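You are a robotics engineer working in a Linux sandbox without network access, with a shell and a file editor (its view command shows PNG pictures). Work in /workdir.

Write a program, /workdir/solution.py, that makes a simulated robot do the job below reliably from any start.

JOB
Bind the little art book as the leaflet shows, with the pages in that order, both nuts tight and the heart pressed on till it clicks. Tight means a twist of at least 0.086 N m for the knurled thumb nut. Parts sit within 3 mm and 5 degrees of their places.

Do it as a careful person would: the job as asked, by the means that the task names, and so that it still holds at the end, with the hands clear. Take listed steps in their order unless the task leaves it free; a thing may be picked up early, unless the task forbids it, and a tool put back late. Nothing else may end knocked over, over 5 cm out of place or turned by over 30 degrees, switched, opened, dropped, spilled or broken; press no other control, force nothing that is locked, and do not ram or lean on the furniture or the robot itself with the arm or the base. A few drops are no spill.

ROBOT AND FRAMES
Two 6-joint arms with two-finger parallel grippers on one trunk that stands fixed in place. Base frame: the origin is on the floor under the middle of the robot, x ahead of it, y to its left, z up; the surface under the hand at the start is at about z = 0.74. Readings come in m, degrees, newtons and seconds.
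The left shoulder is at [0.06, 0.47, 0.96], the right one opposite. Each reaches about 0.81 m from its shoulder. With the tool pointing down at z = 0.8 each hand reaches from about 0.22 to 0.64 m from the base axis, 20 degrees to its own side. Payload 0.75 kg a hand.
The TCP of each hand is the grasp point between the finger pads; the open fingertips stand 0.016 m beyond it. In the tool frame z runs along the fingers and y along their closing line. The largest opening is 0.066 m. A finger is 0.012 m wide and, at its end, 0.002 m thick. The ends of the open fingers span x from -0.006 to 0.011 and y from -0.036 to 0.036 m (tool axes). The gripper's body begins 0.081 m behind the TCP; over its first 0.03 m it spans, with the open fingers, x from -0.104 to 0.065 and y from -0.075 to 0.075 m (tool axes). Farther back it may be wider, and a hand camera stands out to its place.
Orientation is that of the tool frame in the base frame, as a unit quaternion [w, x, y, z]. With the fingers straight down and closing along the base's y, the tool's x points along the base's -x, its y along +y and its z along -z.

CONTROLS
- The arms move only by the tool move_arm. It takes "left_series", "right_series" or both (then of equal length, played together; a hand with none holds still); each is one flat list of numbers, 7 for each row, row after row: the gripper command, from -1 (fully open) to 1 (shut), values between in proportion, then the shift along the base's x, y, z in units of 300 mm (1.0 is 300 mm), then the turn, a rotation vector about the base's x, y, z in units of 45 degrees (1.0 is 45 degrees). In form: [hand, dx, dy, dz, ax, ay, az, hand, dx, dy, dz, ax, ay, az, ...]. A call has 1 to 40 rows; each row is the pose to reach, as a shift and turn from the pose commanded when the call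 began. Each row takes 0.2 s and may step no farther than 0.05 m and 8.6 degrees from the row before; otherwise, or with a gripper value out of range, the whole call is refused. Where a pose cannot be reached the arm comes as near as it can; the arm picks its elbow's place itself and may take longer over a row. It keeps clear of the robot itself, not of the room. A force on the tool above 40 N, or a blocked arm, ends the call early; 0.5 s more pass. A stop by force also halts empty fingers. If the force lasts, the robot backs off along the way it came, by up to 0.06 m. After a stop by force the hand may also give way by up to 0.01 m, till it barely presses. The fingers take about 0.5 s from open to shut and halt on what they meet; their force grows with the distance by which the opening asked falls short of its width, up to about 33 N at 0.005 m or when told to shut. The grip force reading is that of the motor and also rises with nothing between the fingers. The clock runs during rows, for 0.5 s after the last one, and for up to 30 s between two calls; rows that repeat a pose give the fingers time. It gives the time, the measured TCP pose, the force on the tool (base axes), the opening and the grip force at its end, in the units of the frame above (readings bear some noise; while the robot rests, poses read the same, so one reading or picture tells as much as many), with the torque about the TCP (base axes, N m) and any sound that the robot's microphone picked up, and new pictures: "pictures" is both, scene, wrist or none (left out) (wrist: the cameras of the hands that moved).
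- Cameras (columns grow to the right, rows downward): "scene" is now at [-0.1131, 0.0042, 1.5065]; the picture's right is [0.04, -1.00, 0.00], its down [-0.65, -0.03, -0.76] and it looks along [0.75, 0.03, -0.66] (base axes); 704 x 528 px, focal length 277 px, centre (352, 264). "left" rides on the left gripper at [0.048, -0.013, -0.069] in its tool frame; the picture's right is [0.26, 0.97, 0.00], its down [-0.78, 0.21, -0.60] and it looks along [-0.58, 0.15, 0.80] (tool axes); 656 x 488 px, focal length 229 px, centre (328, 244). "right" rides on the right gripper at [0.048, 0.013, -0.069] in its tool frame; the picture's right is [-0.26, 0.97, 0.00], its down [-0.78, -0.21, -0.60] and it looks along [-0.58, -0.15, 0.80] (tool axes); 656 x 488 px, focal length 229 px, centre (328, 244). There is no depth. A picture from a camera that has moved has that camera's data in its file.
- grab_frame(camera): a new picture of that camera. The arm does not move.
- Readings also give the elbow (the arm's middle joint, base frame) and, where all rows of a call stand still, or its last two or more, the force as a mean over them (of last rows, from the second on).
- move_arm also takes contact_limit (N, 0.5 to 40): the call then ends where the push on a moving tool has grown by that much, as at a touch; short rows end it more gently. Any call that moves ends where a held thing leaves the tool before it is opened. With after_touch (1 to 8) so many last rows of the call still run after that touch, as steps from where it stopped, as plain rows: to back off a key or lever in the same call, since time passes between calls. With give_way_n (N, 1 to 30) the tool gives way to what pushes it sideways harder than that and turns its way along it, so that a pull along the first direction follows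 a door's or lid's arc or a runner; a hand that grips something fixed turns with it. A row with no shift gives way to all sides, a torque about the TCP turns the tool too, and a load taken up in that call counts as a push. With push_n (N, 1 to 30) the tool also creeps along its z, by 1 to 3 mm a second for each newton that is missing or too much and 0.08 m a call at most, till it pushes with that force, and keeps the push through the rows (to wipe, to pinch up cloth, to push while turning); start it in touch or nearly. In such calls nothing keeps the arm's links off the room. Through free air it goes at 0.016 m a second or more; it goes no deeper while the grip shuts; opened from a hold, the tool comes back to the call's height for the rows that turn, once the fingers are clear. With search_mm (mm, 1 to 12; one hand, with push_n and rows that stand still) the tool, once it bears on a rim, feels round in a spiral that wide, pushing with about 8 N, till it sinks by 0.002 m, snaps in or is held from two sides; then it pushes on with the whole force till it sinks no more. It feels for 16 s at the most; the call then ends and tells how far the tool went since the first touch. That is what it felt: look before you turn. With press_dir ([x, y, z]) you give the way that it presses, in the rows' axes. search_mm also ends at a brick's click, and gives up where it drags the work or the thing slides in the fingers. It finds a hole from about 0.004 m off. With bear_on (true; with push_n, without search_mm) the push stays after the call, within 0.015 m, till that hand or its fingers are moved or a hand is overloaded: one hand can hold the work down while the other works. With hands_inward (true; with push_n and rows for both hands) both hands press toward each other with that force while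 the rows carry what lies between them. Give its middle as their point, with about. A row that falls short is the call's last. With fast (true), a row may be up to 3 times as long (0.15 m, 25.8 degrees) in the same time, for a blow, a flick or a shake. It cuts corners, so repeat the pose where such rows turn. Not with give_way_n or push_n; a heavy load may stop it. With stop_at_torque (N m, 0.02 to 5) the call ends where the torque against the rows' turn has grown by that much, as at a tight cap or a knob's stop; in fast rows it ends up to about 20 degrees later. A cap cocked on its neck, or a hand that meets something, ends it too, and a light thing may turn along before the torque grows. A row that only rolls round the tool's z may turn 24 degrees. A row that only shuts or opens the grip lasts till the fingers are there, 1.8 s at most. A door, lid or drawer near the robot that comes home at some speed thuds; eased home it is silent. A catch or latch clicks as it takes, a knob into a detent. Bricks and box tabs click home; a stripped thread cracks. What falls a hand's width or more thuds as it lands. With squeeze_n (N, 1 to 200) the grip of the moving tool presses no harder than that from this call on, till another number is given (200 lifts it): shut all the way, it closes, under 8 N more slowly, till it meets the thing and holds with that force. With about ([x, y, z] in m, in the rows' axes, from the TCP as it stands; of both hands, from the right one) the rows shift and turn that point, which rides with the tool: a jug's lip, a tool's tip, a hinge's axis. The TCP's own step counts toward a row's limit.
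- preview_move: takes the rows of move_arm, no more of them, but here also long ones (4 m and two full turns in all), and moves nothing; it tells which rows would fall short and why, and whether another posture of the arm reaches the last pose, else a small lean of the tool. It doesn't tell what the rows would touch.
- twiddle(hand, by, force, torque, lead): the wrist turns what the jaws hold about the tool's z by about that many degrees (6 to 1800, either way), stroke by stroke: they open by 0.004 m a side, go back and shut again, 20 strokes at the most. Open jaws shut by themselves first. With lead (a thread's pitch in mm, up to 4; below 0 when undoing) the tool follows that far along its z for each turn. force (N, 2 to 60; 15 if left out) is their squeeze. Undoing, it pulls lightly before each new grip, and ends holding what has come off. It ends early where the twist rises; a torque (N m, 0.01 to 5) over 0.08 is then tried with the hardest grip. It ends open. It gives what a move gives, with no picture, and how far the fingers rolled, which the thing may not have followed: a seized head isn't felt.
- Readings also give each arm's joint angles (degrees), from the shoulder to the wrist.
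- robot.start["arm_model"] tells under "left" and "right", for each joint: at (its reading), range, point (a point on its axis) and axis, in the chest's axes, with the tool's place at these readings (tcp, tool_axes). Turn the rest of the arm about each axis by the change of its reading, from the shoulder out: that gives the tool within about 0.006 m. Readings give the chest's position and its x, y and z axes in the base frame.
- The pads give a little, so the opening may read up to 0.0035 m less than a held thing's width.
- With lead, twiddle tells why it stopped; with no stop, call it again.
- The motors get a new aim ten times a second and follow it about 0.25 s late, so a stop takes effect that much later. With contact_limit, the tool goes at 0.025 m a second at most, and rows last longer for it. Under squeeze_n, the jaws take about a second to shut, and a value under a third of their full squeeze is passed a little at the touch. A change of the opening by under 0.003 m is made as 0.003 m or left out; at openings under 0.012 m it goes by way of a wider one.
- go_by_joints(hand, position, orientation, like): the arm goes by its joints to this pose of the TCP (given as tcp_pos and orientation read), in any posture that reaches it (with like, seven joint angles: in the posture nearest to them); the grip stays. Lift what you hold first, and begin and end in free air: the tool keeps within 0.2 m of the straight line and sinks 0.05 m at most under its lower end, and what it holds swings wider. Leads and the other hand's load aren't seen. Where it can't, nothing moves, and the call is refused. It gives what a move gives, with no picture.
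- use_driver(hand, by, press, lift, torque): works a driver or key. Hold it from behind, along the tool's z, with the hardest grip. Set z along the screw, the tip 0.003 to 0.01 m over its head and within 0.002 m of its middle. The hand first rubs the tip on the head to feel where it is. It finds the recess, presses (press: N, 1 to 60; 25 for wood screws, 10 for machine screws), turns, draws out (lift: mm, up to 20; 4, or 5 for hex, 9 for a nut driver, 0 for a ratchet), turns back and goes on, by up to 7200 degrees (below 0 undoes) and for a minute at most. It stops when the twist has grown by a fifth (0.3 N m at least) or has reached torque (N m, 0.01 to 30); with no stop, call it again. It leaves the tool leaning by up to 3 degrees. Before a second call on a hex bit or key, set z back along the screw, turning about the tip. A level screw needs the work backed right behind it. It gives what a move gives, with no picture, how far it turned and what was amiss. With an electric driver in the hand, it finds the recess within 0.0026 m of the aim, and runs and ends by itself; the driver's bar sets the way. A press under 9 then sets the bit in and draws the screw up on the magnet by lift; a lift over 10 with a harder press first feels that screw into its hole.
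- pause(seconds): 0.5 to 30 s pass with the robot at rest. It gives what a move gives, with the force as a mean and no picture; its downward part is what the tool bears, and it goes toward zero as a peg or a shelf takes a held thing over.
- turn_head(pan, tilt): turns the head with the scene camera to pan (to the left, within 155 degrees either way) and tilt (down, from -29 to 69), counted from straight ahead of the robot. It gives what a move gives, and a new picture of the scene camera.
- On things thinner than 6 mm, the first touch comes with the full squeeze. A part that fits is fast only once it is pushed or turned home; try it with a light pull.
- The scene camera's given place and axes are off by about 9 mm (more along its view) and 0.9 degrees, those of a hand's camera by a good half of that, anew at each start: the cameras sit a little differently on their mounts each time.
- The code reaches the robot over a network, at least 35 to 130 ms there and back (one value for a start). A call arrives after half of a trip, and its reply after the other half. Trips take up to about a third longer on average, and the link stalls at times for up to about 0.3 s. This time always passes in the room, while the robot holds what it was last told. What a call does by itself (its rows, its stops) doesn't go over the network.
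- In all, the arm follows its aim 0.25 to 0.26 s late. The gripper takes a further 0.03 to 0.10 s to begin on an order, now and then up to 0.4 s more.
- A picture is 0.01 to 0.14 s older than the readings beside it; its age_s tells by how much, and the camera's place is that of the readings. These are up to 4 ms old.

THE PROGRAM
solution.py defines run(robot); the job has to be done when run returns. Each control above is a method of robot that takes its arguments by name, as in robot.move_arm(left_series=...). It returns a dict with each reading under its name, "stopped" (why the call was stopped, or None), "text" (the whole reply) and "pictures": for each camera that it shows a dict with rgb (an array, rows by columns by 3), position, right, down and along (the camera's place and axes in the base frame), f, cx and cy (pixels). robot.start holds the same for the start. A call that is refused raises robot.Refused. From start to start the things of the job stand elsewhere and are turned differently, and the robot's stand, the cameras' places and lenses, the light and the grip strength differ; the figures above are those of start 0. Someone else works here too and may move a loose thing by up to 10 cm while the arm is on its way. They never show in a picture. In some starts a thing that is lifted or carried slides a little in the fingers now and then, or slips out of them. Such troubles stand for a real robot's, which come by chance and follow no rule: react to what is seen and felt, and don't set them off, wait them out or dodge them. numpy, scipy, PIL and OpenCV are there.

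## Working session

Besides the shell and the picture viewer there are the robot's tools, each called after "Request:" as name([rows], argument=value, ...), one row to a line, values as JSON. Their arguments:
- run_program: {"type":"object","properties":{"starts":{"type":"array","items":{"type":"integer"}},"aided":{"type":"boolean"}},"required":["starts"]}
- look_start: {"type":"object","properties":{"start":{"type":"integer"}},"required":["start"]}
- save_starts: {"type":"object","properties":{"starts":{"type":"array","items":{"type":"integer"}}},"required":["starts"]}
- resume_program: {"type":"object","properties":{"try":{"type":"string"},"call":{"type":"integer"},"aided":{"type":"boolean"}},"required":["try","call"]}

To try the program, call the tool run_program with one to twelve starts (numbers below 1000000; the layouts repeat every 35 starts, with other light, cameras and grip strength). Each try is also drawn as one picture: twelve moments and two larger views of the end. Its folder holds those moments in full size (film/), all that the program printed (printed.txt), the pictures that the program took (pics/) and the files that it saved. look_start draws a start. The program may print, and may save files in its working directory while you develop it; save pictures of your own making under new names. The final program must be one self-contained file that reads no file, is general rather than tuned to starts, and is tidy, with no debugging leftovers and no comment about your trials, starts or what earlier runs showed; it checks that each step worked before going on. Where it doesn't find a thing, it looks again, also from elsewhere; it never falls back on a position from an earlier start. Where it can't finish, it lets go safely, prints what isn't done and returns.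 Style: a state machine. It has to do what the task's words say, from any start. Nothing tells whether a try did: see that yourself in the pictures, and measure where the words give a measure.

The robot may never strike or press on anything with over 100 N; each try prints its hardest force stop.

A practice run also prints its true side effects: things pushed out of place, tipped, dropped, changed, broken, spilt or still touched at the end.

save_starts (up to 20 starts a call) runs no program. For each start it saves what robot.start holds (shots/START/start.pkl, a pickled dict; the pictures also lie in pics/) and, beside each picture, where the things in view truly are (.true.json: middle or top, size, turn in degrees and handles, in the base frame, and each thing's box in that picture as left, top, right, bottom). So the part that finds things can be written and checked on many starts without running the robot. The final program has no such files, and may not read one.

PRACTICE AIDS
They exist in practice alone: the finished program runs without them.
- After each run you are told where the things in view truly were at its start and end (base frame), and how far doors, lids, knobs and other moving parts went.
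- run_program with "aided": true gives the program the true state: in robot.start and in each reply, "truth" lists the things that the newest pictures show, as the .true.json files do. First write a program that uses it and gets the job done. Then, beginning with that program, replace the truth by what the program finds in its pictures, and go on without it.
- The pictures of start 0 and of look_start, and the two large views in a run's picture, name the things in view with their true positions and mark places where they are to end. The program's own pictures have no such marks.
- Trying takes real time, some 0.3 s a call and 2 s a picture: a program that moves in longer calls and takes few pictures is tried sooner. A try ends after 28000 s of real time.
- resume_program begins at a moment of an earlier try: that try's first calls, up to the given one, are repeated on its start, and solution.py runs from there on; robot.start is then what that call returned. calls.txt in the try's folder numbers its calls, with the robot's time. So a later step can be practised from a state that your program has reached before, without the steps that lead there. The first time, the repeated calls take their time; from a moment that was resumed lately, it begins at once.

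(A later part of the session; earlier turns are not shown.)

```bash
cd /workdir; cat src/a_core.py src/b_parts.py
```

```text
"""Bind the art book: stack pages, spacers and front cover on the posts, screw on the nuts, press on the heart."""

import functools
import itertools
from dataclasses import dataclass
from enum import Enum, auto

import cv2
import numpy as np
from scipy.ndimage import gaussian_filter1d, map_coordinates
from scipy.optimize import least_squares
from scipy.spatial.transform import Rotation

np.set_printoptions(linewidth=200, suppress=True)  #DEV
MM = 0.001
DEG = np.pi / 180


def log(*a):  #DEV
    with open("notes.txt", "a") as f:  #DEV
        print(*[np.round(x, 2) if isinstance(x, (np.ndarray, float, np.floating)) else x for x in a], file=f)  #DEV


class Setback(Exception):
    """A step has not worked; the state machine decides how to go on."""


# ---------------------------------------------------------------------------------------------
# Poses, as 4 x 4 matrices
# ---------------------------------------------------------------------------------------------

def shift(x=0.0, y=0.0, z=0.0):
    pose = np.eye(4)
    pose[:3, 3] = x, y, z
    return pose


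def turn(axis, angle):
    i, j = {"x": (1, 2), "y": (2, 0), "z": (0, 1)}[axis]
    pose = np.eye(4)
    pose[i, i] = pose[j, j] = np.cos(angle)
    pose[j, i], pose[i, j] = np.sin(angle), -np.sin(angle)
    return pose


def rigid(position, rotation):
    pose = shift(*position)
    pose[:3, :3] = rotation
    return pose


def nudge(step):
    """The pose for a shift (step[:3]) and a rotation vector (step[3:])."""
    return rigid(step[:3], cv2.Rodrigues(np.array(step[3:], float))[0])


def inverse(pose):
    return rigid(-pose[:3, 3] @ pose[:3, :3], pose[:3, :3].T)


def apply(pose, points):
    return np.asarray(points) @ pose[:3, :3].T + pose[:3, 3]


def gap(start, end):
    """Shift and rotation vector from one pose to another, in the axes that both are given in."""
    rotation = Rotation.from_matrix(end[:3, :3] @ start[:3, :3].T)
    return np.r_[end[:3, 3] - start[:3, 3], rotation.as_rotvec()]


def moved(pose, step):
    """The pose after a step as gap gives it."""
    return rigid(pose[:3, 3] + step[:3], nudge(step)[:3, :3] @ pose[:3, :3])


def level(x, y, z, yaw):
    return shift(x, y, z) @ turn("z", yaw)


def yaw_of(pose):
    return np.arctan2(pose[1, 0], pose[0, 0])


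def wrap(angle):
    return (angle + np.pi) % (2 * np.pi) - np.pi


def distance(a, b):
    """Distance of two poses as seen from above."""
    return np.hypot(*(a[:2, 3] - b[:2, 3]))


def pointing(yaw, lean=0.0):
    """A tool that points down. At yaw 0 its camera is on the robot's side; a lean about the
    closing line takes the wrist toward the camera's side."""
    return turn("z", yaw) @ turn("y", np.pi - lean)


# ---------------------------------------------------------------------------------------------
# The arms
# ---------------------------------------------------------------------------------------------

UPPER_ARM = np.array([0.06, 0.0, 0.3])
FOREARM, HAND = 0.3, 0.1998
WRIST_REACH = 0.595
FULL_OPENING = 0.066
FINGERTIP, PAD_WIDTH = np.array([3.4, 0.0, 16.3]) * MM, 13 * MM
LINK_MASSES = 0.8, 0.7, 0.9
# A joint trails its aim by sag + sense * friction; both grow with the joint's load (deg, deg / N m).
SAG = np.array([[0, -0.146, 0.457, 0.016, 0, 0], [0, -0.139, -0.3, -0.67, -0.24, 0]]) * DEG
FRICTION = np.array([[0.18, 0.104, 0.2, 0.05, 0.05, 0.3], [0, 0.081, 0.053, 0.34, 0.39, 0]]) * DEG


def pose_read(reply, side):
    w, x, y, z = reply[side + "_orientation"]
    return rigid(reply[side + "_tcp_pos"], Rotation.from_quat([x, y, z, w]).as_matrix())


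def camera_given(picture):
    axes = np.array([picture["right"], picture["down"], picture["along"]]).T
    return rigid(picture["position"], Rotation.from_matrix(axes).as_matrix())


class Arm:
    """One arm: its kinematics, the flaws of its readings, and moves that make up for friction."""

    # The flaws are what the readings do not show: joint zeros, the shoulder's pose, the camera's mount.
    spread = np.r_[[3 * DEG] * 6, [6 * MM] * 3, [0.5 * DEG] * 3, [5 * MM] * 3, [0.5 * DEG] * 3]

    def __init__(self, robot, side):
        self.robot, self.side = robot, side
        self.sign = 1 if side == "left" else -1
        model = robot.start["arm_model"][side]
        self.shoulder = np.round(np.add(robot.start["chest position"], model["point"][1]), 3)
        self.limits = np.delete(model["range"], 2, axis=0).T * DEG
        self.mount = rigid(
            np.array([47.8, -12.7 * self.sign, -69.4]) * MM,
            Rotation.from_matrix([[0.2559 * self.sign, -0.7756, -0.5772],
                                  [0.9667, 0.2053 * self.sign, 0.1528 * self.sign],
                                  [0.0, -0.5969, 0.8022]]).as_matrix())
        self.flaws = np.zeros(18)
        self.grip = -1.0
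        self.extra_lag = {1: np.zeros(6), -1: np.zeros(6)}
        self.note(robot.start)
        self.lose_aim()

    # Kinematics

    def chain(self, q):
        """The frames of the six joints for the ideal arm; the last one is the tool's."""
        base = shift(*self.shoulder) @ turn("z", -self.sign * q[0])
        upper = base @ turn("y", q[1])
        elbow = upper @ shift(*UPPER_ARM) @ turn("y", q[2])
        fore = elbow @ shift(z=FOREARM) @ turn("z", -self.sign * q[3])
        wrist = fore @ turn("y", q[4])
        return base, upper, elbow, fore, wrist, wrist @ shift(z=HAND) @ turn("z", -self.sign * q[5])

    def ideal_joints(self, tool):
        wrist = tool[:3, 3] - HAND * tool[:3, 2] - self.shoulder
        span, upper = np.linalg.norm(wrist), np.linalg.norm(UPPER_ARM)
        kink = np.arctan2(UPPER_ARM[0], UPPER_ARM[2])
        bend = np.arccos(np.clip((span**2 - upper**2 - FOREARM**2) / (2 * upper * FOREARM), -1, 1))
        pan = np.arctan2(wrist[1], wrist[0])
        lift = (np.arccos(wrist[2] / span) - kink
                - np.arctan2(FOREARM * np.sin(bend), upper + FOREARM * np.cos(bend)))
        rest = (turn("z", pan) @ turn("y", lift + bend + kink))[:3, :3].T @ tool[:3, :3]
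        return np.array([-self.sign * pan, lift, bend + kink,
                         -self.sign * np.arctan2(rest[1, 2], rest[0, 2]),
                         np.arccos(np.clip(rest[2, 2], -1, 1)),
                         -self.sign * np.arctan2(rest[2, 1], -rest[2, 0])])

    def footing(self, flaws):
        return shift(*self.shoulder) @ nudge(flaws[6:12]) @ shift(*-self.shoulder)

    def tool_at(self, q, flaws=None):
        """Where the tool truly is when the joints read q."""
        flaws = self.flaws if flaws is None else flaws
        return self.footing(flaws) @ self.chain(q + flaws[:6])[-1]

    def camera_in_tool(self):
        return moved(self.mount, self.flaws[12:])

    def camera_at(self, q, flaws):
        return self.tool_at(q, flaws) @ moved(self.mount, flaws[12:])

    def joints_for(self, tool):
        """The joint readings that truly put the tool there."""
        return self.ideal_joints(inverse(self.footing(self.flaws)) @ tool) - self.flaws[:6]

    def spare(self, tool):
        """How much reach is left at that pose; negative where the arm cannot get there."""
        q = self.joints_for(tool)
        if np.any(q < self.limits[0] + 4 * DEG) or np.any(q > self.limits[1] - 4 * DEG) or q[4] < 20 * DEG:
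            return -1.0
        wrist = apply(inverse(self.footing(self.flaws)) @ tool, [0, 0, -HAND])
        return min(WRIST_REACH - np.linalg.norm(wrist - self.shoulder),
                   WRIST_REACH - np.linalg.norm(self.chain(q)[3][:3, 3] - self.shoulder) + 6 * MM)

    def outward(self, tool):
        """The level direction from the shoulder to the wrist."""
        way = (apply(tool, [0, 0, -HAND]) - self.shoulder) * [1, 1, 0]
        return way / np.linalg.norm(way)

    def drawn_in(self, tool):
        """That pose, moved toward the shoulder if it lies a little out of reach."""
        return shift(*self.outward(tool) * 1.3 * np.clip(self.spare(tool), -0.1, 0)) @ tool

    @property
    def tool(self):
        return self.tool_at(self.joints)

    def lag(self, q, sense):
        """How far each joint's aim has to lie beyond q while the joint runs in that sense."""
        frames = self.chain(q)
        origins = np.array([frame[:3, 3] for frame in frames])
        axes = np.array([f[:3, 1] if k in (1, 2, 4) else -self.sign * f[:3, 2] for k, f in enumerate(frames)])
        centres = (origins[1] + origins[2]) / 2, (origins[2] + origins[3]) / 2, apply(frames[4], [0, 0, 0.08])
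        load = np.zeros(6)
        for mass, centre, joints in zip(LINK_MASSES, centres, (2, 3, 5)):
            torque = np.cross(centre - origins, [0, 0, -9.81 * mass])
            load[:joints] += (axes * torque).sum(1)[:joints]
        extra = ((1 + sense) * self.extra_lag[1] + (1 - sense) * self.extra_lag[-1]) / 2
        return SAG[0] + SAG[1] * load + sense * (FRICTION[0] + FRICTION[1] * abs(load)) + extra

    # Moves

    def note(self, reply):
        """Take in a reply. Joint angles and tool pose are both rounded, so they are fitted together."""
        self.reply = reply
        q = np.delete(reply[self.side + "_joint angles"], 2) * DEG
        here, rounding = self.chain(q)[-1], np.array([0.1 * MM] * 3 + [0.115 * DEG] * 3)
        slopes = np.array([gap(here, self.chain(q + 1e-4 * unit)[-1]) / 1e-4 / rounding for unit in np.eye(6)]).T
        miss = gap(here, pose_read(reply, self.side)) / rounding
        self.joints = q + np.linalg.solve(slopes.T @ slopes + np.eye(6) / (0.1 * DEG) ** 2, slopes.T @ miss)
        self.opening = reply[self.side + "_grip_width"]
        self.force = np.array(reply[self.side + "_force"])
        return reply

    def lose_aim(self):
        """Rows count from the motors' last aim. After a stop it can only be estimated."""
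        self.sense, self.preload, self.aim_known = np.zeros(6), 0.0, False
        self.aim = self.chain(self.joints + self.lag(self.joints, self.sense))[-1]

    def take_aim(self):
        """Give the arm an absolute aim at its present place, so that later rows have a known origin."""
        self.lose_aim()
        self.aim_known = True
        x, y, z, w = Rotation.from_matrix(self.aim[:3, :3]).as_quat().tolist()
        self.note(self.robot.go_by_joints(hand=self.side, position=self.aim[:3, 3].tolist(), orientation=[w, x, y, z]))

    def play(self, aims, **options):
        """Play aims (poses of the ideal arm) as rows. Returns why they were stopped, if they were."""
        for first in range(0, len(aims), 40):
            rows = []
            for aim in aims[first:first + 40]:
                step = gap(self.aim, aim) / ([0.3] * 3 + [45 * DEG] * 3)
                rows += [float(self.grip), *np.round(step, 7).tolist()]
            self.note(self.robot.move_arm(**{self.side + "_series": rows}, **options))
            self.aim = aim
            stopped = self.reply["stopped"] or "out of reach" in self.reply["text"] and "out of reach"
            if stopped:
                log("   STOPPED", stopped, [line for line in self.reply["text"].split("\n") if "reach" in line])  #DEV
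                self.lose_aim()
                return stopped
        return None

    def line(self, start, end, shares):
        """Poses on the straight way between two others; the tool turns as the joints take it."""
        first, last = self.joints_for(start), self.joints_for(end)
        return [rigid(start[:3, 3] + share * (end - start)[:3, 3], self.tool_at(first + share * (last - first))[:3, :3])
                for share in shares]

    def glide(self, *goals, speed=0.12, **options):
        """Take the tool along straight lines through true poses; good to a millimetre or two."""
        aims, here, self.preload = [self.aim], self.tool, 0.0
        q = start = last = self.joints
        for goal in goals:
            way, change = (goal - here)[:3, 3], self.joints_for(goal) - self.joints_for(here)
            rows = int(max(np.linalg.norm(way) / (0.2 * speed), abs(change).max() / (6 * DEG))) + 2
            for pose in self.line(here, goal, (1 - np.cos(np.linspace(0, np.pi, rows + 1)[1:])) / 2):
                q = self.joints_for(pose)
                running = abs(q - last) > 0.05 * DEG
                self.sense, last = np.where(running, np.sign(q - last), self.sense), np.where(running, q, last)
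                origin = aims[-1]
                step = gap(origin, self.chain(q + self.lag(q, self.sense))[-1])
                pieces = int(max(np.linalg.norm(step[:3]) / 0.045, np.linalg.norm(step[3:]) / (8 * DEG))) + 1
                aims += [moved(origin, step * (k + 1) / pieces) for k in range(pieces)]
            here = goal
        stopped = self.play(aims[1:], **options)
        if not stopped:
            miss = np.clip(q - self.joints, -0.4 * DEG, 0.4 * DEG) * (abs(q - start) > 0.5 * DEG)
            for sense, extra in self.extra_lag.items():
                extra += 0.15 * miss * (self.sense == sense)
        return stopped

    def creep(self, step, rows=1, **options):
        """Shift the aim without turning it. The motors follow that far more finely than a turn,
        provided that the joints already run in that sense."""
        ideal = self.chain(self.joints)[-1]
        probes = [self.ideal_joints(shift(*unit * MM) @ ideal) for unit in np.eye(3)]
        slopes = np.array([self.tool_at(q)[:3, 3] - self.tool[:3, 3] for q in probes]).T / MM
        step, before = np.linalg.solve(slopes, step), self.joints
        stopped = self.play([shift(*step * (k + 1) / rows) @ self.aim for k in range(rows)], **options)
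        self.sense = np.where(abs(self.joints - before) > 0.15 * DEG, np.sign(self.joints - before), self.sense)
        return stopped

    def approach(self, tool):
        """Axes (outward, sideways, up) for coming down to a pose, and how steep the way has to be
        for the shoulder and the forearm's roll to run as they will in a descent after it."""
        outward = self.outward(tool)
        axes = np.array([outward, np.cross([0, 0, 1], outward), [0, 0, 1]])
        out, side, up = (self.joints_for(shift(*axis * MM) @ tool) - self.joints_for(tool) for axis in axes)
        axes[1] *= 1 if side[3] * up[3] > 0 else -1
        return axes, np.clip(-1.3 * out[1] / up[1], 1.5, 6)

    def home_in(self, goal, held, tolerance, tries=3):
        """Bring the frame `held` (given in the tool) onto goal. It comes down from one side, so that
        no joint has to reverse on the way or in a descent after it. Returns the sideways miss."""
        tool = goal @ inverse(held)
        axes, steepness = self.approach(tool)
        slant = np.array([1.0, 0.8, steepness]) * MM
        for left in reversed(range(tries)):
            self.glide(*(shift(*(lead * slant + [0, 0, rise * MM]) @ axes) @ tool for lead, rise in ((6.5, 11), (3, 7))),
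                       speed=0.06)
            if left and abs(gap(self.tool @ held, goal)[5]) > tolerance / (50 * MM):
                continue
            for lead, rise in (1.5, 4.5), (0.7, 2.5), (0.35, 1), (0.25, -0.25 * steepness), (0.25, -0.25 * steepness):
                miss = axes @ gap(self.tool @ held, goal)[:3]
                step = np.minimum(miss + lead * slant + [0, 0, rise * MM], 0)
                step[0] = max(step[0], step[2] / steepness)
                log("      home", lead, miss * 1000)  #DEV
                if step[2] < -0.6 * MM and self.creep(step @ axes):
                    raise Setback("the hand met something on its way down")
            miss = np.hypot(*gap(self.tool @ held, goal)[:2])
            log("    homed", self.side, round(steepness, 1), axes @ gap(self.tool @ held, goal)[:3] * 1000, gap(self.tool @ held, goal)[3:] / DEG)  #DEV
            if miss < tolerance:
                break
        return miss

    def sink(self, depth, stride=5 * MM):
        """Go straight down by depth, or till something bears the hand. Returns what is left of the way."""
        goal = self.tool[2, 3] - depth
        while (left := self.tool[2, 3] - goal) > 0.5 * MM and self.preload < 3 * MM:
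            step = min(left, stride)
            stopped = self.creep(np.array([0, 0, -step]))
            self.preload = max(0.0, self.preload + step - left + self.tool[2, 3] - goal)
            if stopped:
                break
        return self.tool[2, 3] - goal

    def ease(self):
        """Take back a push, so that the hand stays where it is when it lets go."""
        if self.preload > 1.5 * MM:
            self.creep(np.array([0, 0, self.preload]))
        self.preload = 0.0

    def wiggle(self, angle):
        """Roll the wrist to and fro, all else staying as it is."""
        height = self.tool[2, 3]
        self.play([self.aim @ turn("z", share * angle) for share in (1, 1, 0, -1, -1, 0, 1, 1, 0, -1, -1, 0)])
        self.preload = min(2 * MM, max(0.0, self.preload + self.tool[2, 3] - height))

    def set_opening(self, opening, **options):
        self.grip = float(np.clip(1 - 2 * opening / FULL_OPENING, -1, 1))
        self.play([self.aim] * 2, **options)

    def squeeze(self, force):
        self.grip = 1.0
        self.play([self.aim] * 2, squeeze_n=force)
# ---------------------------------------------------------------------------------------------
# The parts
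# ---------------------------------------------------------------------------------------------

MAT_TOP, RAIL_TOP = 0.746, 0.753
POSTS = np.array([[-36.0, 0.0, 0.0], [36.0, 0.0, 0.0]]) * MM
PAGE_ORDER = "blue", "purple", "pink", "orange", "yellow", "green", "red"

# Colours as multiples of the mat's grey, and how much their brightness varies.
PALETTE = {
    "blue": (0.78, 1.27, 1.92, 0.3), "purple": (1.04, 0.62, 1.36, 0.3), "pink": (2.22, 1.13, 1.59, 0.3),
    "orange": (2.01, 1.11, 0.48, 0.3), "yellow": (2.2, 1.89, 0.61, 0.25), "green": (0.74, 1.3, 0.68, 0.3),
    "red": (1.74, 0.53, 0.48, 0.3), "white": (2.15, 2.08, 1.93, 0.25), "dark": (0.55, 0.55, 0.56, 0.2),
    "crimson": (1.8, 0.4, 0.78, 0.3), "maroon": (0.65, 0.1, 0.24, 0.35),
    "brass": (1.3, 0.97, 0.29, 0.3), "dull brass": (0.48, 0.34, 0.07, 0.4), "bright brass": (2.4, 2.2, 1.2, 0.12),
    "mat": (1.0, 1.0, 1.0, 0.2), "wood": (1.62, 1.33, 0.93, 0.25), "black": (0.2, 0.2, 0.2, 0.3),
}
BRASS = "brass", "dull brass", "bright brass"


def circle(x, radius, corners):
    angles = np.linspace(0, 2 * np.pi, corners, endpoint=False)
    return np.c_[x + radius * np.cos(angles), radius * np.sin(angles)]


class Shape:
    """A flat part, from the outlines of its top face in mm; its frame lies in that face.
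    A board is seen by its top face, a chunky part by its whole silhouette."""

    def __init__(self, rim, thickness, holes=(), symmetry=1, chunky=False):
        self.thickness, self.symmetry, self.chunky = thickness * MM, symmetry, chunky
        self.outlines = [np.array(rim) * MM] + [hole[::-1] * MM for hole in holes]
        self.middle = np.r_[(self.outlines[0].min(0) + self.outlines[0].max(0)) / 2, 0]
        self.size = np.ptp(self.outlines[0], axis=0)
        points, tangents = [], []
        for outline in self.outlines:
            for start, side in zip(outline, np.roll(outline, -1, axis=0) - outline):
                count = int(np.linalg.norm(side) / (4.5 * MM)) + 1
                points += [np.r_[start + side * (k + 0.5) / count, 0] for k in range(count)]
                tangents += [np.r_[side / np.linalg.norm(side), 0]] * count
        self.points, self.tangents = np.array(points), np.array(tangents)

    def contour(self, eye):
        """Points of the outline as seen from eye, their tangents, and the depth of the side face below them."""
        if not self.chunky:
            return self.points, self.tangents, self.thickness
        facing = (np.cross(self.tangents, [0, 0, 1]) * (eye - self.points)).sum(1) > 0
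        return self.points - np.outer(facing, [0, 0, self.thickness]), self.tangents, 0.0


class Pins:
    """Upright round pins, with their tips in the plane of the frame."""

    def __init__(self, tips, radius, length):
        self.tips, self.radius, self.length = tips, radius, length

    def contour(self, eye):
        points, tangents = [], []
        for tip in self.tips:
            bearing = np.arctan2(*(tip - eye)[1::-1])
            for angle in np.linspace(-90, 90, 9) * DEG:
                rim = shift(*tip) @ turn("z", bearing + angle) @ shift(self.radius, 0, -0.4 * MM)
                points, tangents = points + [rim[:3, 3]], tangents + [rim[:3, 1]]
                for depth in np.linspace(0, self.length, 5)[1:] if abs(angle) > 89 * DEG else ():
                    points, tangents = points + [rim[:3, 3] - [0, 0, depth]], tangents + [[0, 0, -np.sign(angle)]]
        return np.array(points), np.array(tangents), 0.0


def rectangle(width):
    """A board's rim. Its origin is between the two holes, with x along the spine and y toward it."""
    return [[-55, 9 - width], [55, 9 - width], [55, 9], [-55, 9]]


def heart_outline():
    t = -np.radians(np.r_[15:165:10, 180, 205:355:10])
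    return np.c_[16 * np.sin(t) ** 3, 13 * np.cos(t) - 5 * np.cos(2 * t) - 2 * np.cos(3 * t) - np.cos(4 * t)] * 30 / 32


HOLES = circle(-36, 3.25, 8), circle(36, 3.25, 8)
PAGE = Shape(rectangle(58), 3.0, HOLES)
SPACER = Shape(rectangle(18), 4.0, HOLES, symmetry=2)
FRONT_COVER = Shape(rectangle(58), 4.0)
BACK_COVER = Shape(rectangle(58), 6.0, chunky=True)
NUT = Shape(circle(0, 10.4, 32), 11.0, symmetry=12, chunky=True)
HEART = Shape(heart_outline(), 10.5, chunky=True)
POST_HEIGHT = 55 * MM
POST_TIPS = Pins(POSTS, 2.4 * MM, 5 * MM)
STUD = np.array([0.0, -28.0, 4.0]) * MM


def lattice(xs, ys, zs):
    return np.array(list(itertools.product(xs, ys, zs)), float) * MM


ORNAMENTS = [lattice((20 * side, 50 * side), (-45, -15), [3]) for side in (-1, 1)]

# What tells a part from its likes and from itself turned round: points of it, their colours, and
# how well these have to match.
MARKS = {
    PAGE: (lattice((-37, -35, 35, 37), (-1, 1), [0]), ("dark",), 0.15),
    SPACER: (lattice((-37, -35, 35, 37), (-1, 1), [0]), ("dark",), 0.05),
    FRONT_COVER: (lattice([*range(-48, -16, 3), *range(17, 49, 3)], (-31, -29, -27), [0]), ("white", "wood", "mat"), 0.3),
    BACK_COVER: (lattice((-36, 36), [0], range(15, 55, 2)), BRASS, 0.2),
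    NUT: (lattice((-8, -4, 4, 8), (-6, 6), (-2, -8)), BRASS, 0.2),
    HEART: (lattice((-8, -4, 4, 8), (-2, 2, 6), [0]), ("crimson", "maroon", "pink"), 0.3),
}


@dataclass(eq=False)
class Part:
    name: str
    shape: Shape
    colours: tuple
    pose: np.ndarray = None

    @property
    def middle(self):
        return apply(self.pose, self.shape.middle)

    def corners(self):
        """The corners of the body in its own frame."""
        return np.array([[x, y, z] for x, y in self.shape.outlines[0] for z in (0, -self.shape.thickness)])

    def underside(self):
        """Points all over the part's bottom face, in its own frame."""
        rim = self.shape.points - self.shape.middle
        return np.concatenate([rim, rim / 2]) + self.shape.middle - [0, 0, self.shape.thickness]
```

```bash
cd /workdir; cat src/c_vision.py src/d_room.py
```

```text
# ---------------------------------------------------------------------------------------------
# Seeing
# ---------------------------------------------------------------------------------------------

# Two convex pieces of a finger in the tool's frame (mm), y counted outward from its pad.
FINGER_PIECES = (
    [[-3, 0, 16.3], [9.8, 0, 16.3], [8.2, 6, 11.2], [-23, 6, -54.5], [5.5, 4, -34.5], [24, 28, -53.5], [-35, 24, -71]],
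    [[-11, 5.5, 0], [27, 20, -48], [28.5, 26, -47.5], [29, 8, -50.5], [26.5, 26, -54], [-9, 6, -66], [18, 27, -68.5],
     [-12, 5, -80], [-38, 40, -98.5]])


def likeness(colours, names):
    """For colours relative to the mat: the odds that they show one of these entries of the palette.
    White and dark parts differ from the mat in brightness alone; for them it is a measure that
    rises by about 1 at their edge, in light and shade alike."""
    if names == ("white",):
        return np.log(np.clip(colours.min(-1), 0.55, 2.5)) / 0.9
    if names == ("dark",):
        return -np.log(np.clip(colours.max(-1), 0.2, 1.15)) / 0.45

    def traits(rgb):
        red, green, blue = np.moveaxis(np.log(np.asarray(rgb, np.float32) + 0.15), -1, 0)
        return red - green, blue - green, (red + green + blue) / 3

    seen, odds = traits(colours), {}
    for entry, (*rgb, spread) in PALETTE.items():
        misses = [(a - b) / s for a, b, s in zip(seen, traits(rgb), (0.12, 0.12, spread))]
        odds[entry] = (1 + sum(miss**2 for miss in misses) / 6) ** -4
    return sum(odds[name] for name in names) / (sum(odds.values()) + 0.002)


# How far off a guess at a pose may be, along and about the part's axes.
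AT_REST = np.array([15 * MM, 15 * MM, 0.3 * MM, 0.002, 0.002, 0.2])
ANYHOW = np.array([10 * MM, 10 * MM, 4 * MM, 0.06, 0.06, 0.2])


class Head:
    """The scene camera; its flaws are a shift and a turn."""

    spread = np.r_[[30 * MM] * 3, [3 * DEG] * 3]

    def __init__(self):
        self.flaws = np.zeros(6)

    @staticmethod
    def camera_at(given, flaws):
        return moved(given, flaws)


class View:
    """A picture, with the head or arm that took it."""

    def __init__(self, picture, bearer):
        self.bearer, self.rgb = bearer, picture["rgb"].astype(np.float32)
        self.focal, self.centre = picture["f"], np.array([picture["cx"], picture["cy"]]) - 0.5
        self.stance = camera_given(picture)
        if isinstance(bearer, Arm):
            self.stance, self.opening = bearer.ideal_joints(self.stance @ inverse(bearer.mount)), bearer.opening
        self.mask_fingers()

    def mask_fingers(self):
        self.clear = np.ones(self.rgb.shape[:2], np.uint8)
        if isinstance(self.bearer, Arm):
            mount = inverse(self.bearer.camera_in_tool())
            for piece, side in itertools.product(FINGER_PIECES, (1, -1)):
                self.hide(apply(mount, (np.array(piece) * MM + [0, self.opening / 2, 0]) * [1, side, 1]), 5)

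    @property
    def camera(self):
        return self.bearer.camera_at(self.stance, self.bearer.flaws)

    def pixels(self, points):
        """Project points that are given in the camera's frame."""
        return self.focal * points[..., :2] / np.maximum(points[..., 2:], 4 * MM) + self.centre

    def hide(self, corners, margin):
        """Mask a convex body, given by its corners in the camera's frame."""
        hull = cv2.convexHull(np.round(self.pixels(corners)).astype(np.int32))
        cv2.fillConvexPoly(self.clear, hull, 0)
        cv2.polylines(self.clear, [hull], True, 0, 2 * margin)

    def shows(self, points):
        """The share of some points in the room that are in clear sight."""
        seen = apply(inverse(self.camera), points)
        grid = np.clip(self.pixels(seen), -99, 9999).astype(np.float32)[None]
        return np.mean(cv2.remap(self.clear, grid, None, cv2.INTER_NEAREST)[0] * (seen[:, 2] > 20 * MM))

    def sample(self, pixels):
        """Colours relative to the mat at a grid of pixels, and whether these are in clear sight."""
        grid = np.clip(pixels, -99, 9999).astype(np.float32)
        colours = cv2.remap(self.rgb, grid, None, cv2.INTER_CUBIC, borderMode=cv2.BORDER_REPLICATE)
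        return np.maximum(colours, 0) / self.bearer.grey, cv2.remap(self.clear, grid, None, cv2.INTER_NEAREST) > 0


def mat_grey(views):
    """The colour of the mat in the pictures of one camera: the commonest grey on the table."""
    grid = np.stack(np.meshgrid(np.arange(0.3, 0.66, 0.004), np.arange(-0.3, 0.55, 0.004), MAT_TOP), -1)[:, :, 0]
    greys = []
    for view in views:
        view.bearer.grey = np.ones(3, np.float32)
        colours, clear = view.sample(view.pixels(apply(inverse(view.camera), grid)))
        top = colours.max(-1)
        greys.append(colours[clear & (top - colours.min(-1) < 0.22 * top) & (top > 65) & (top < 165)])
    return np.median(np.concatenate(greys), axis=0)


@dataclass
class Edges:
    """Points of a part, and for each a line in a picture on which it has been seen."""
    view: View
    points: np.ndarray
    pixels: np.ndarray
    normals: np.ndarray
    weights: np.ndarray
    expected: int

    def misses(self, seen):
        """The weighted misses in pixels, for the part at that pose in the camera's frame."""
        return ((self.view.pixels(apply(seen, self.points)) - self.pixels) * self.normals).sum(1) * self.weights


def find_edges(view, part, pose, reach):
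    """Search for a part's outline within reach pixels of where that pose puts it."""
    seen = inverse(view.camera) @ pose
    outline, tangents, depth = part.shape.contour(inverse(seen)[:3, 3])
    points = apply(seen, outline)
    pixels = view.pixels(points)
    along = view.pixels(apply(seen, outline + 0.1 * MM * tangents)) - pixels
    normals = np.c_[-along[:, 1], along[:, 0]] / (np.linalg.norm(along, axis=1, keepdims=True) + 1e-9)
    blur = max(1.2, reach / 5)
    step = blur / 3
    offsets = step * np.arange(-int(reach / step) - 7, int(reach / step) + 8)
    colours, clear = view.sample(pixels[:, None] + offsets[:, None] * normals[:, None])
    leaving = -7.5 * gaussian_filter1d(likeness(colours, part.colours), 3, axis=1, order=1)
    contrast = np.linalg.norm(gaussian_filter1d(colours, 1.2, axis=1, order=1), axis=2)
    clear = cv2.erode(clear.astype(np.uint8), np.ones((1, 9), np.uint8))
    score = np.maximum(leaving, 0) * contrast * clear
    rows, best = np.arange(len(points)), 7 + (score * np.exp(-(offsets / reach) ** 2 / 2))[:, 7:-7].argmax(1)
    before, peak, after = (score[rows, best + k] for k in (-1, 0, 1))
    found = (leaving[rows, best] > 0.35) & (np.minimum(before, after) > 0) & (peak > np.maximum(before, after))
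    offset = offsets[best] + step * (after - before) / np.maximum(2 * (2 * peak - before - after), 1e-9)
    # Where a side face shows beside the top face, the edge is less sure.
    flank = ((view.pixels(points - depth * seen[:3, 2]) - pixels) * normals).sum(1)
    weights = 1 / np.hypot(blur / 4, 0.6 * np.maximum(flank, 0))
    in_sight = (clear[:, len(offsets) // 2] > 0) & (points[:, 2] > 20 * MM)
    found &= points[:, 2] > 20 * MM
    return Edges(view, outline[found], (pixels + offset[:, None] * normals)[found], normals[found],
                 weights[found], in_sight.sum())


def adjust(misses, start, spread, centre=0.0, rounds=3):
    """Robust least squares. Returns the values and their covariance."""
    values = np.array(start, float)
    for _ in range(rounds):
        miss = misses(values)
        slopes = np.array([misses(values + 1e-5 * unit) - miss for unit in np.eye(len(values))]).T / 1e-5
        step = np.zeros(len(values))
        for scale in (4.0, 2.0, 2.0):
            trust = 1 / (1 + ((miss + slopes @ step) / scale) ** 2)
            covariance = np.linalg.inv((slopes.T * trust) @ slopes + np.diag(np.asarray(spread) ** -2.0))
            step = -covariance @ (slopes.T @ (trust * miss) + (values - centre) / np.square(spread))
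        values += step
    return values, covariance


def slid(pose, step):
    """A pose after a shift (step[:2]) and a turn (step[2]) in its own plane."""
    return pose @ level(step[0], step[1], 0, step[2])


def calibrate(views, parts, reaches):
    """Fit the flaws of the arms and cameras, and the poses of parts at rest, to all the pictures."""
    bearers = list(dict.fromkeys(view.bearer for view in views))
    cuts = np.cumsum([len(bearer.flaws) for bearer in bearers])
    spread = np.concatenate([bearer.spread for bearer in bearers] + [[20 * MM, 20 * MM, 0.2]] * len(parts))
    for reach in reaches:
        found = {view: [(k, edges) for k, part in enumerate(parts)
                        for edges in [find_edges(view, part, part.pose, reach)] if len(edges.points) > 8]
                 for view in views}
        cameras = {}

        def unpack(values):
            *flaws, steps = np.split(values, cuts)
            return dict(zip(bearers, flaws)), [slid(p.pose, step) for p, step in zip(parts, steps.reshape(-1, 3))]

        def misses(values):
            flaws, poses = unpack(values)
            result = []
            for view, sightings in found.items():
                key = view, flaws[view.bearer].tobytes()
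                if key not in cameras:
                    cameras[key] = inverse(view.bearer.camera_at(view.stance, flaws[view.bearer]))
                result += [edges.misses(cameras[key] @ poses[k]) for k, edges in sightings]
            return np.concatenate(result)

        start = np.concatenate([bearer.flaws for bearer in bearers] + [np.zeros(3 * len(parts))])
        values, covariance = adjust(misses, start, spread, rounds=1)
        miss = misses(values)
        flaws, poses = unpack(values)
        for bearer in bearers:
            bearer.flaws = flaws[bearer]
        for part, pose in zip(parts, poses):
            part.pose = pose
        for view in views:
            view.mask_fingers()
    return miss, covariance, found


class Plan:
    """A level patch of the table seen from straight above, pieced together from several views."""

    def __init__(self, views, low, high, z, cell):
        self.low, self.z, self.cell = np.array(low[:2]), z, cell
        xs, ys = (np.arange(a, b, cell) for a, b in zip(low[:2], high[:2]))
        self.grid = np.stack(np.meshgrid(xs, ys, z), -1)[:, :, 0]
        total, weight = np.zeros(self.grid.shape, np.float32), np.zeros(self.grid.shape[:2], np.float32)
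        for view in views:
            camera = view.camera
            points = apply(inverse(camera), self.grid)
            colours, clear = view.sample(view.pixels(points))
            distances = np.linalg.norm(points, axis=2)
            share = clear * (points[..., 2] > 20 * MM) * ((camera[2, 3] - z) / distances**2 / 5) ** 4
            total, weight = total + colours * share[..., None], weight + share
        self.known = weight > 1e-5
        self.colours = (total / np.maximum(weight, 1e-9)[..., None]).astype(np.float32)

    def stamp(self, shape, yaw, radius):
        """The top face of a shape, turned by yaw about its middle, as a picture."""
        picture = np.zeros((2 * radius + 1, 2 * radius + 1), np.uint8)
        outlines = [((outline - shape.middle[:2]) @ turn("z", yaw)[:2, :2].T / self.cell + radius) * 16
                    for outline in shape.outlines]
        return cv2.fillPoly(picture, [np.round(outline).astype(np.int32) for outline in outlines], 1, shift=4)

    def within(self, shape, pose, margin):
        """The cells that lie in the box round a shape."""
        local = apply(inverse(pose), self.grid) - shape.middle
        return (abs(local[..., :2]) < shape.size / 2 + margin).all(-1)

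    def spot(self, part, count, taken):
        """The best places for a part, outside the cells that are taken: where its colour is
        inside its outline and not round it."""
        shape, known = part.shape, (self.known & ~taken).astype(np.float32)
        like = likeness(self.colours, part.colours).astype(np.float32) * known
        band = max(2, round(5 * MM / self.cell))
        radius = int(np.linalg.norm(shape.size) / 2 / self.cell) + band + 1
        disc = cv2.getStructuringElement(cv2.MORPH_ELLIPSE, (2 * band + 1,) * 2)
        best, best_yaw = np.full(like.shape, -1.0), np.zeros(like.shape)
        for yaw in np.arange(0, 2 * np.pi / shape.symmetry, max(6 * DEG, 3 / radius)):
            face = self.stamp(shape, yaw, radius)
            means, sight = [], 1.0
            for zone, enough in (face - cv2.erode(face, disc, iterations=2), 0.75), (cv2.dilate(face, disc) - face, 0.5):
                kernel = (zone / zone.sum()).astype(np.float32)
                alike, seen = (cv2.filter2D(a, -1, kernel, borderType=cv2.BORDER_CONSTANT) for a in (like, known))
                means.append(alike / np.maximum(seen, 0.05))
                sight = sight * np.minimum(seen / enough, 1) ** 2
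            score = (means[0] - means[1]) * sight
            best, best_yaw = np.maximum(best, score), np.where(score > best, yaw, best_yaw)
        places = []
        for _ in range(count):
            cell = np.unravel_index(best.argmax(), best.shape)
            pose = level(*self.grid[cell], best_yaw[cell]) @ shift(*-shape.middle)
            places.append((best[cell], pose))
            best[self.within(shape, pose, 0.4 * shape.size)] = -1
        return places


def fit(views, part, guess, spread, reaches=(8, 4, 2)):
    """Refine a part's pose; spread tells how far off the guess may be, along and about the part's
    axes. Also gives the number of edge points that agree, and their share of those in sight."""
    cameras, step = [inverse(view.camera) for view in views], np.zeros(6)
    for reach in reaches:
        found = [find_edges(view, part, guess @ nudge(step), reach) for view in views]

        def misses(trial):
            pose = guess @ nudge(trial)
            return np.concatenate([edges.misses(camera @ pose) for edges, camera in zip(found, cameras)])

        step, _ = adjust(misses, step, spread, rounds=2)
    agreeing = np.sum(abs(misses(step)) < 2.5)
    return guess @ nudge(step), agreeing, agreeing / max(1, sum(edges.expected for edges in found))


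def marks_seen(views, part, pose):
    """How well a part's marks show at that pose, as a multiple of what is needed."""
    points, names, needed = MARKS[part.shape]
    samples = [view.sample(view.pixels(apply(inverse(view.camera) @ pose, points))[None]) for view in views]
    colours = np.concatenate([colours[clear] for colours, clear in samples])
    return likeness(colours, names).mean() / needed if len(colours) else 0.0


def right_way_round(views, part, pose):
    """A board's outline fits in two ways; its marks tell which is the true one."""
    turned = pose @ shift(*part.shape.middle) @ turn("z", np.pi) @ shift(*-part.shape.middle)
    two_ways = part.shape in (PAGE, FRONT_COVER, BACK_COVER)
    return turned if two_ways and marks_seen(views, part, turned) > marks_seen(views, part, pose) else pose


def examine(views, part, guess):
    """The pose of a part that lies near a guess, or None if the pictures do not show it there."""
    middle = apply(guess, part.shape.middle)
    views = sorted((view for view in views if view.shows(middle[None])),
                   key=lambda view: np.linalg.norm(view.camera[:3, 3] - middle))[:6]
    if not views:
        return None
    free = np.array([1, 1, 1, 1, 1, 1e-3 if part.shape is NUT else 1])
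    pose = right_way_round(views, part, fit(views, part, guess, AT_REST * free, (14, 8, 5))[0])
    pose, count, share = fit(views, part, pose, ANYHOW * free, (6, 4, 2, 2))
    log("   examine", part.name, len(views), count, share, marks_seen(views, part, pose), pose[:3, 3] * 1000, Rotation.from_matrix(pose[:3, :3]).as_euler("xyz") / DEG)  #DEV
    sure = count >= 12 and share > 0.4 and marks_seen(views, part, pose) > 1
    return pose if sure and pose[2, 3] > MAT_TOP - 4 * MM else None
# ---------------------------------------------------------------------------------------------
# Room to move
# ---------------------------------------------------------------------------------------------

STAND_FRONT, STAND_TOP = 0.168, 0.83
FINGER_LINES = np.concatenate([np.linspace(a, b, 8) for piece in FINGER_PIECES
                               for a, b in itertools.combinations(piece, 2)]) * MM
BODY = np.array([[x, y, z] for z in (-75, -110, -160, -220) for x in np.linspace(-110, 70, 16)
                 for y in np.linspace(-80, 80, 15) if z == -75 or abs(y) == 80 or x in (-110, 70)]) * MM


@functools.lru_cache
def hand_points(opening):
    finger = FINGER_LINES + [0, opening / 2, 0]
    return np.concatenate([finger, finger * [1, -1, 1], BODY])


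def keeps_off_stand(arm, tool, opening):
    """The robot will not bring a hand, as it reckons it, close to its own stand."""
    if tool[0, 3] > 0.4:
        return True
    x, _, z = apply(arm.chain(arm.joints_for(tool))[-1], hand_points(opening)).T
    return not np.any((x < STAND_FRONT + 15 * MM) & (z < STAND_TOP + 15 * MM))


class Relief:
    """The heights of what is on the table, as a grid."""

    cell, low = 1.5 * MM, np.array([0.0, -0.7])

    def __init__(self, other=None):
        self.heights = np.full((700, 1100), MAT_TOP, np.float32) if other is None else other.heights.copy()

    def cells(self, points):
        return np.clip(np.round((points[..., :2] - self.low) / self.cell), 0, [699, 1099]).astype(np.int32)

    def add(self, corners, margin, z=None):
        """Enter a convex body with a margin round it; it is as high as its highest corner."""
        hull = cv2.convexHull(self.cells(np.asarray(corners))[:, ::-1].copy())
        mask = cv2.fillConvexPoly(np.zeros(self.heights.shape, np.uint8), hull, 1)
        cv2.polylines(mask, [hull], True, 1, max(1, round(2 * margin / self.cell)))
        np.maximum(self.heights, np.max(corners, axis=0)[2] if z is None else z, out=self.heights, where=mask > 0)

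    def clearance(self, points):
        rows, columns = self.cells(points).T
        return (points[:, 2] - self.heights[rows, columns]).min()
```

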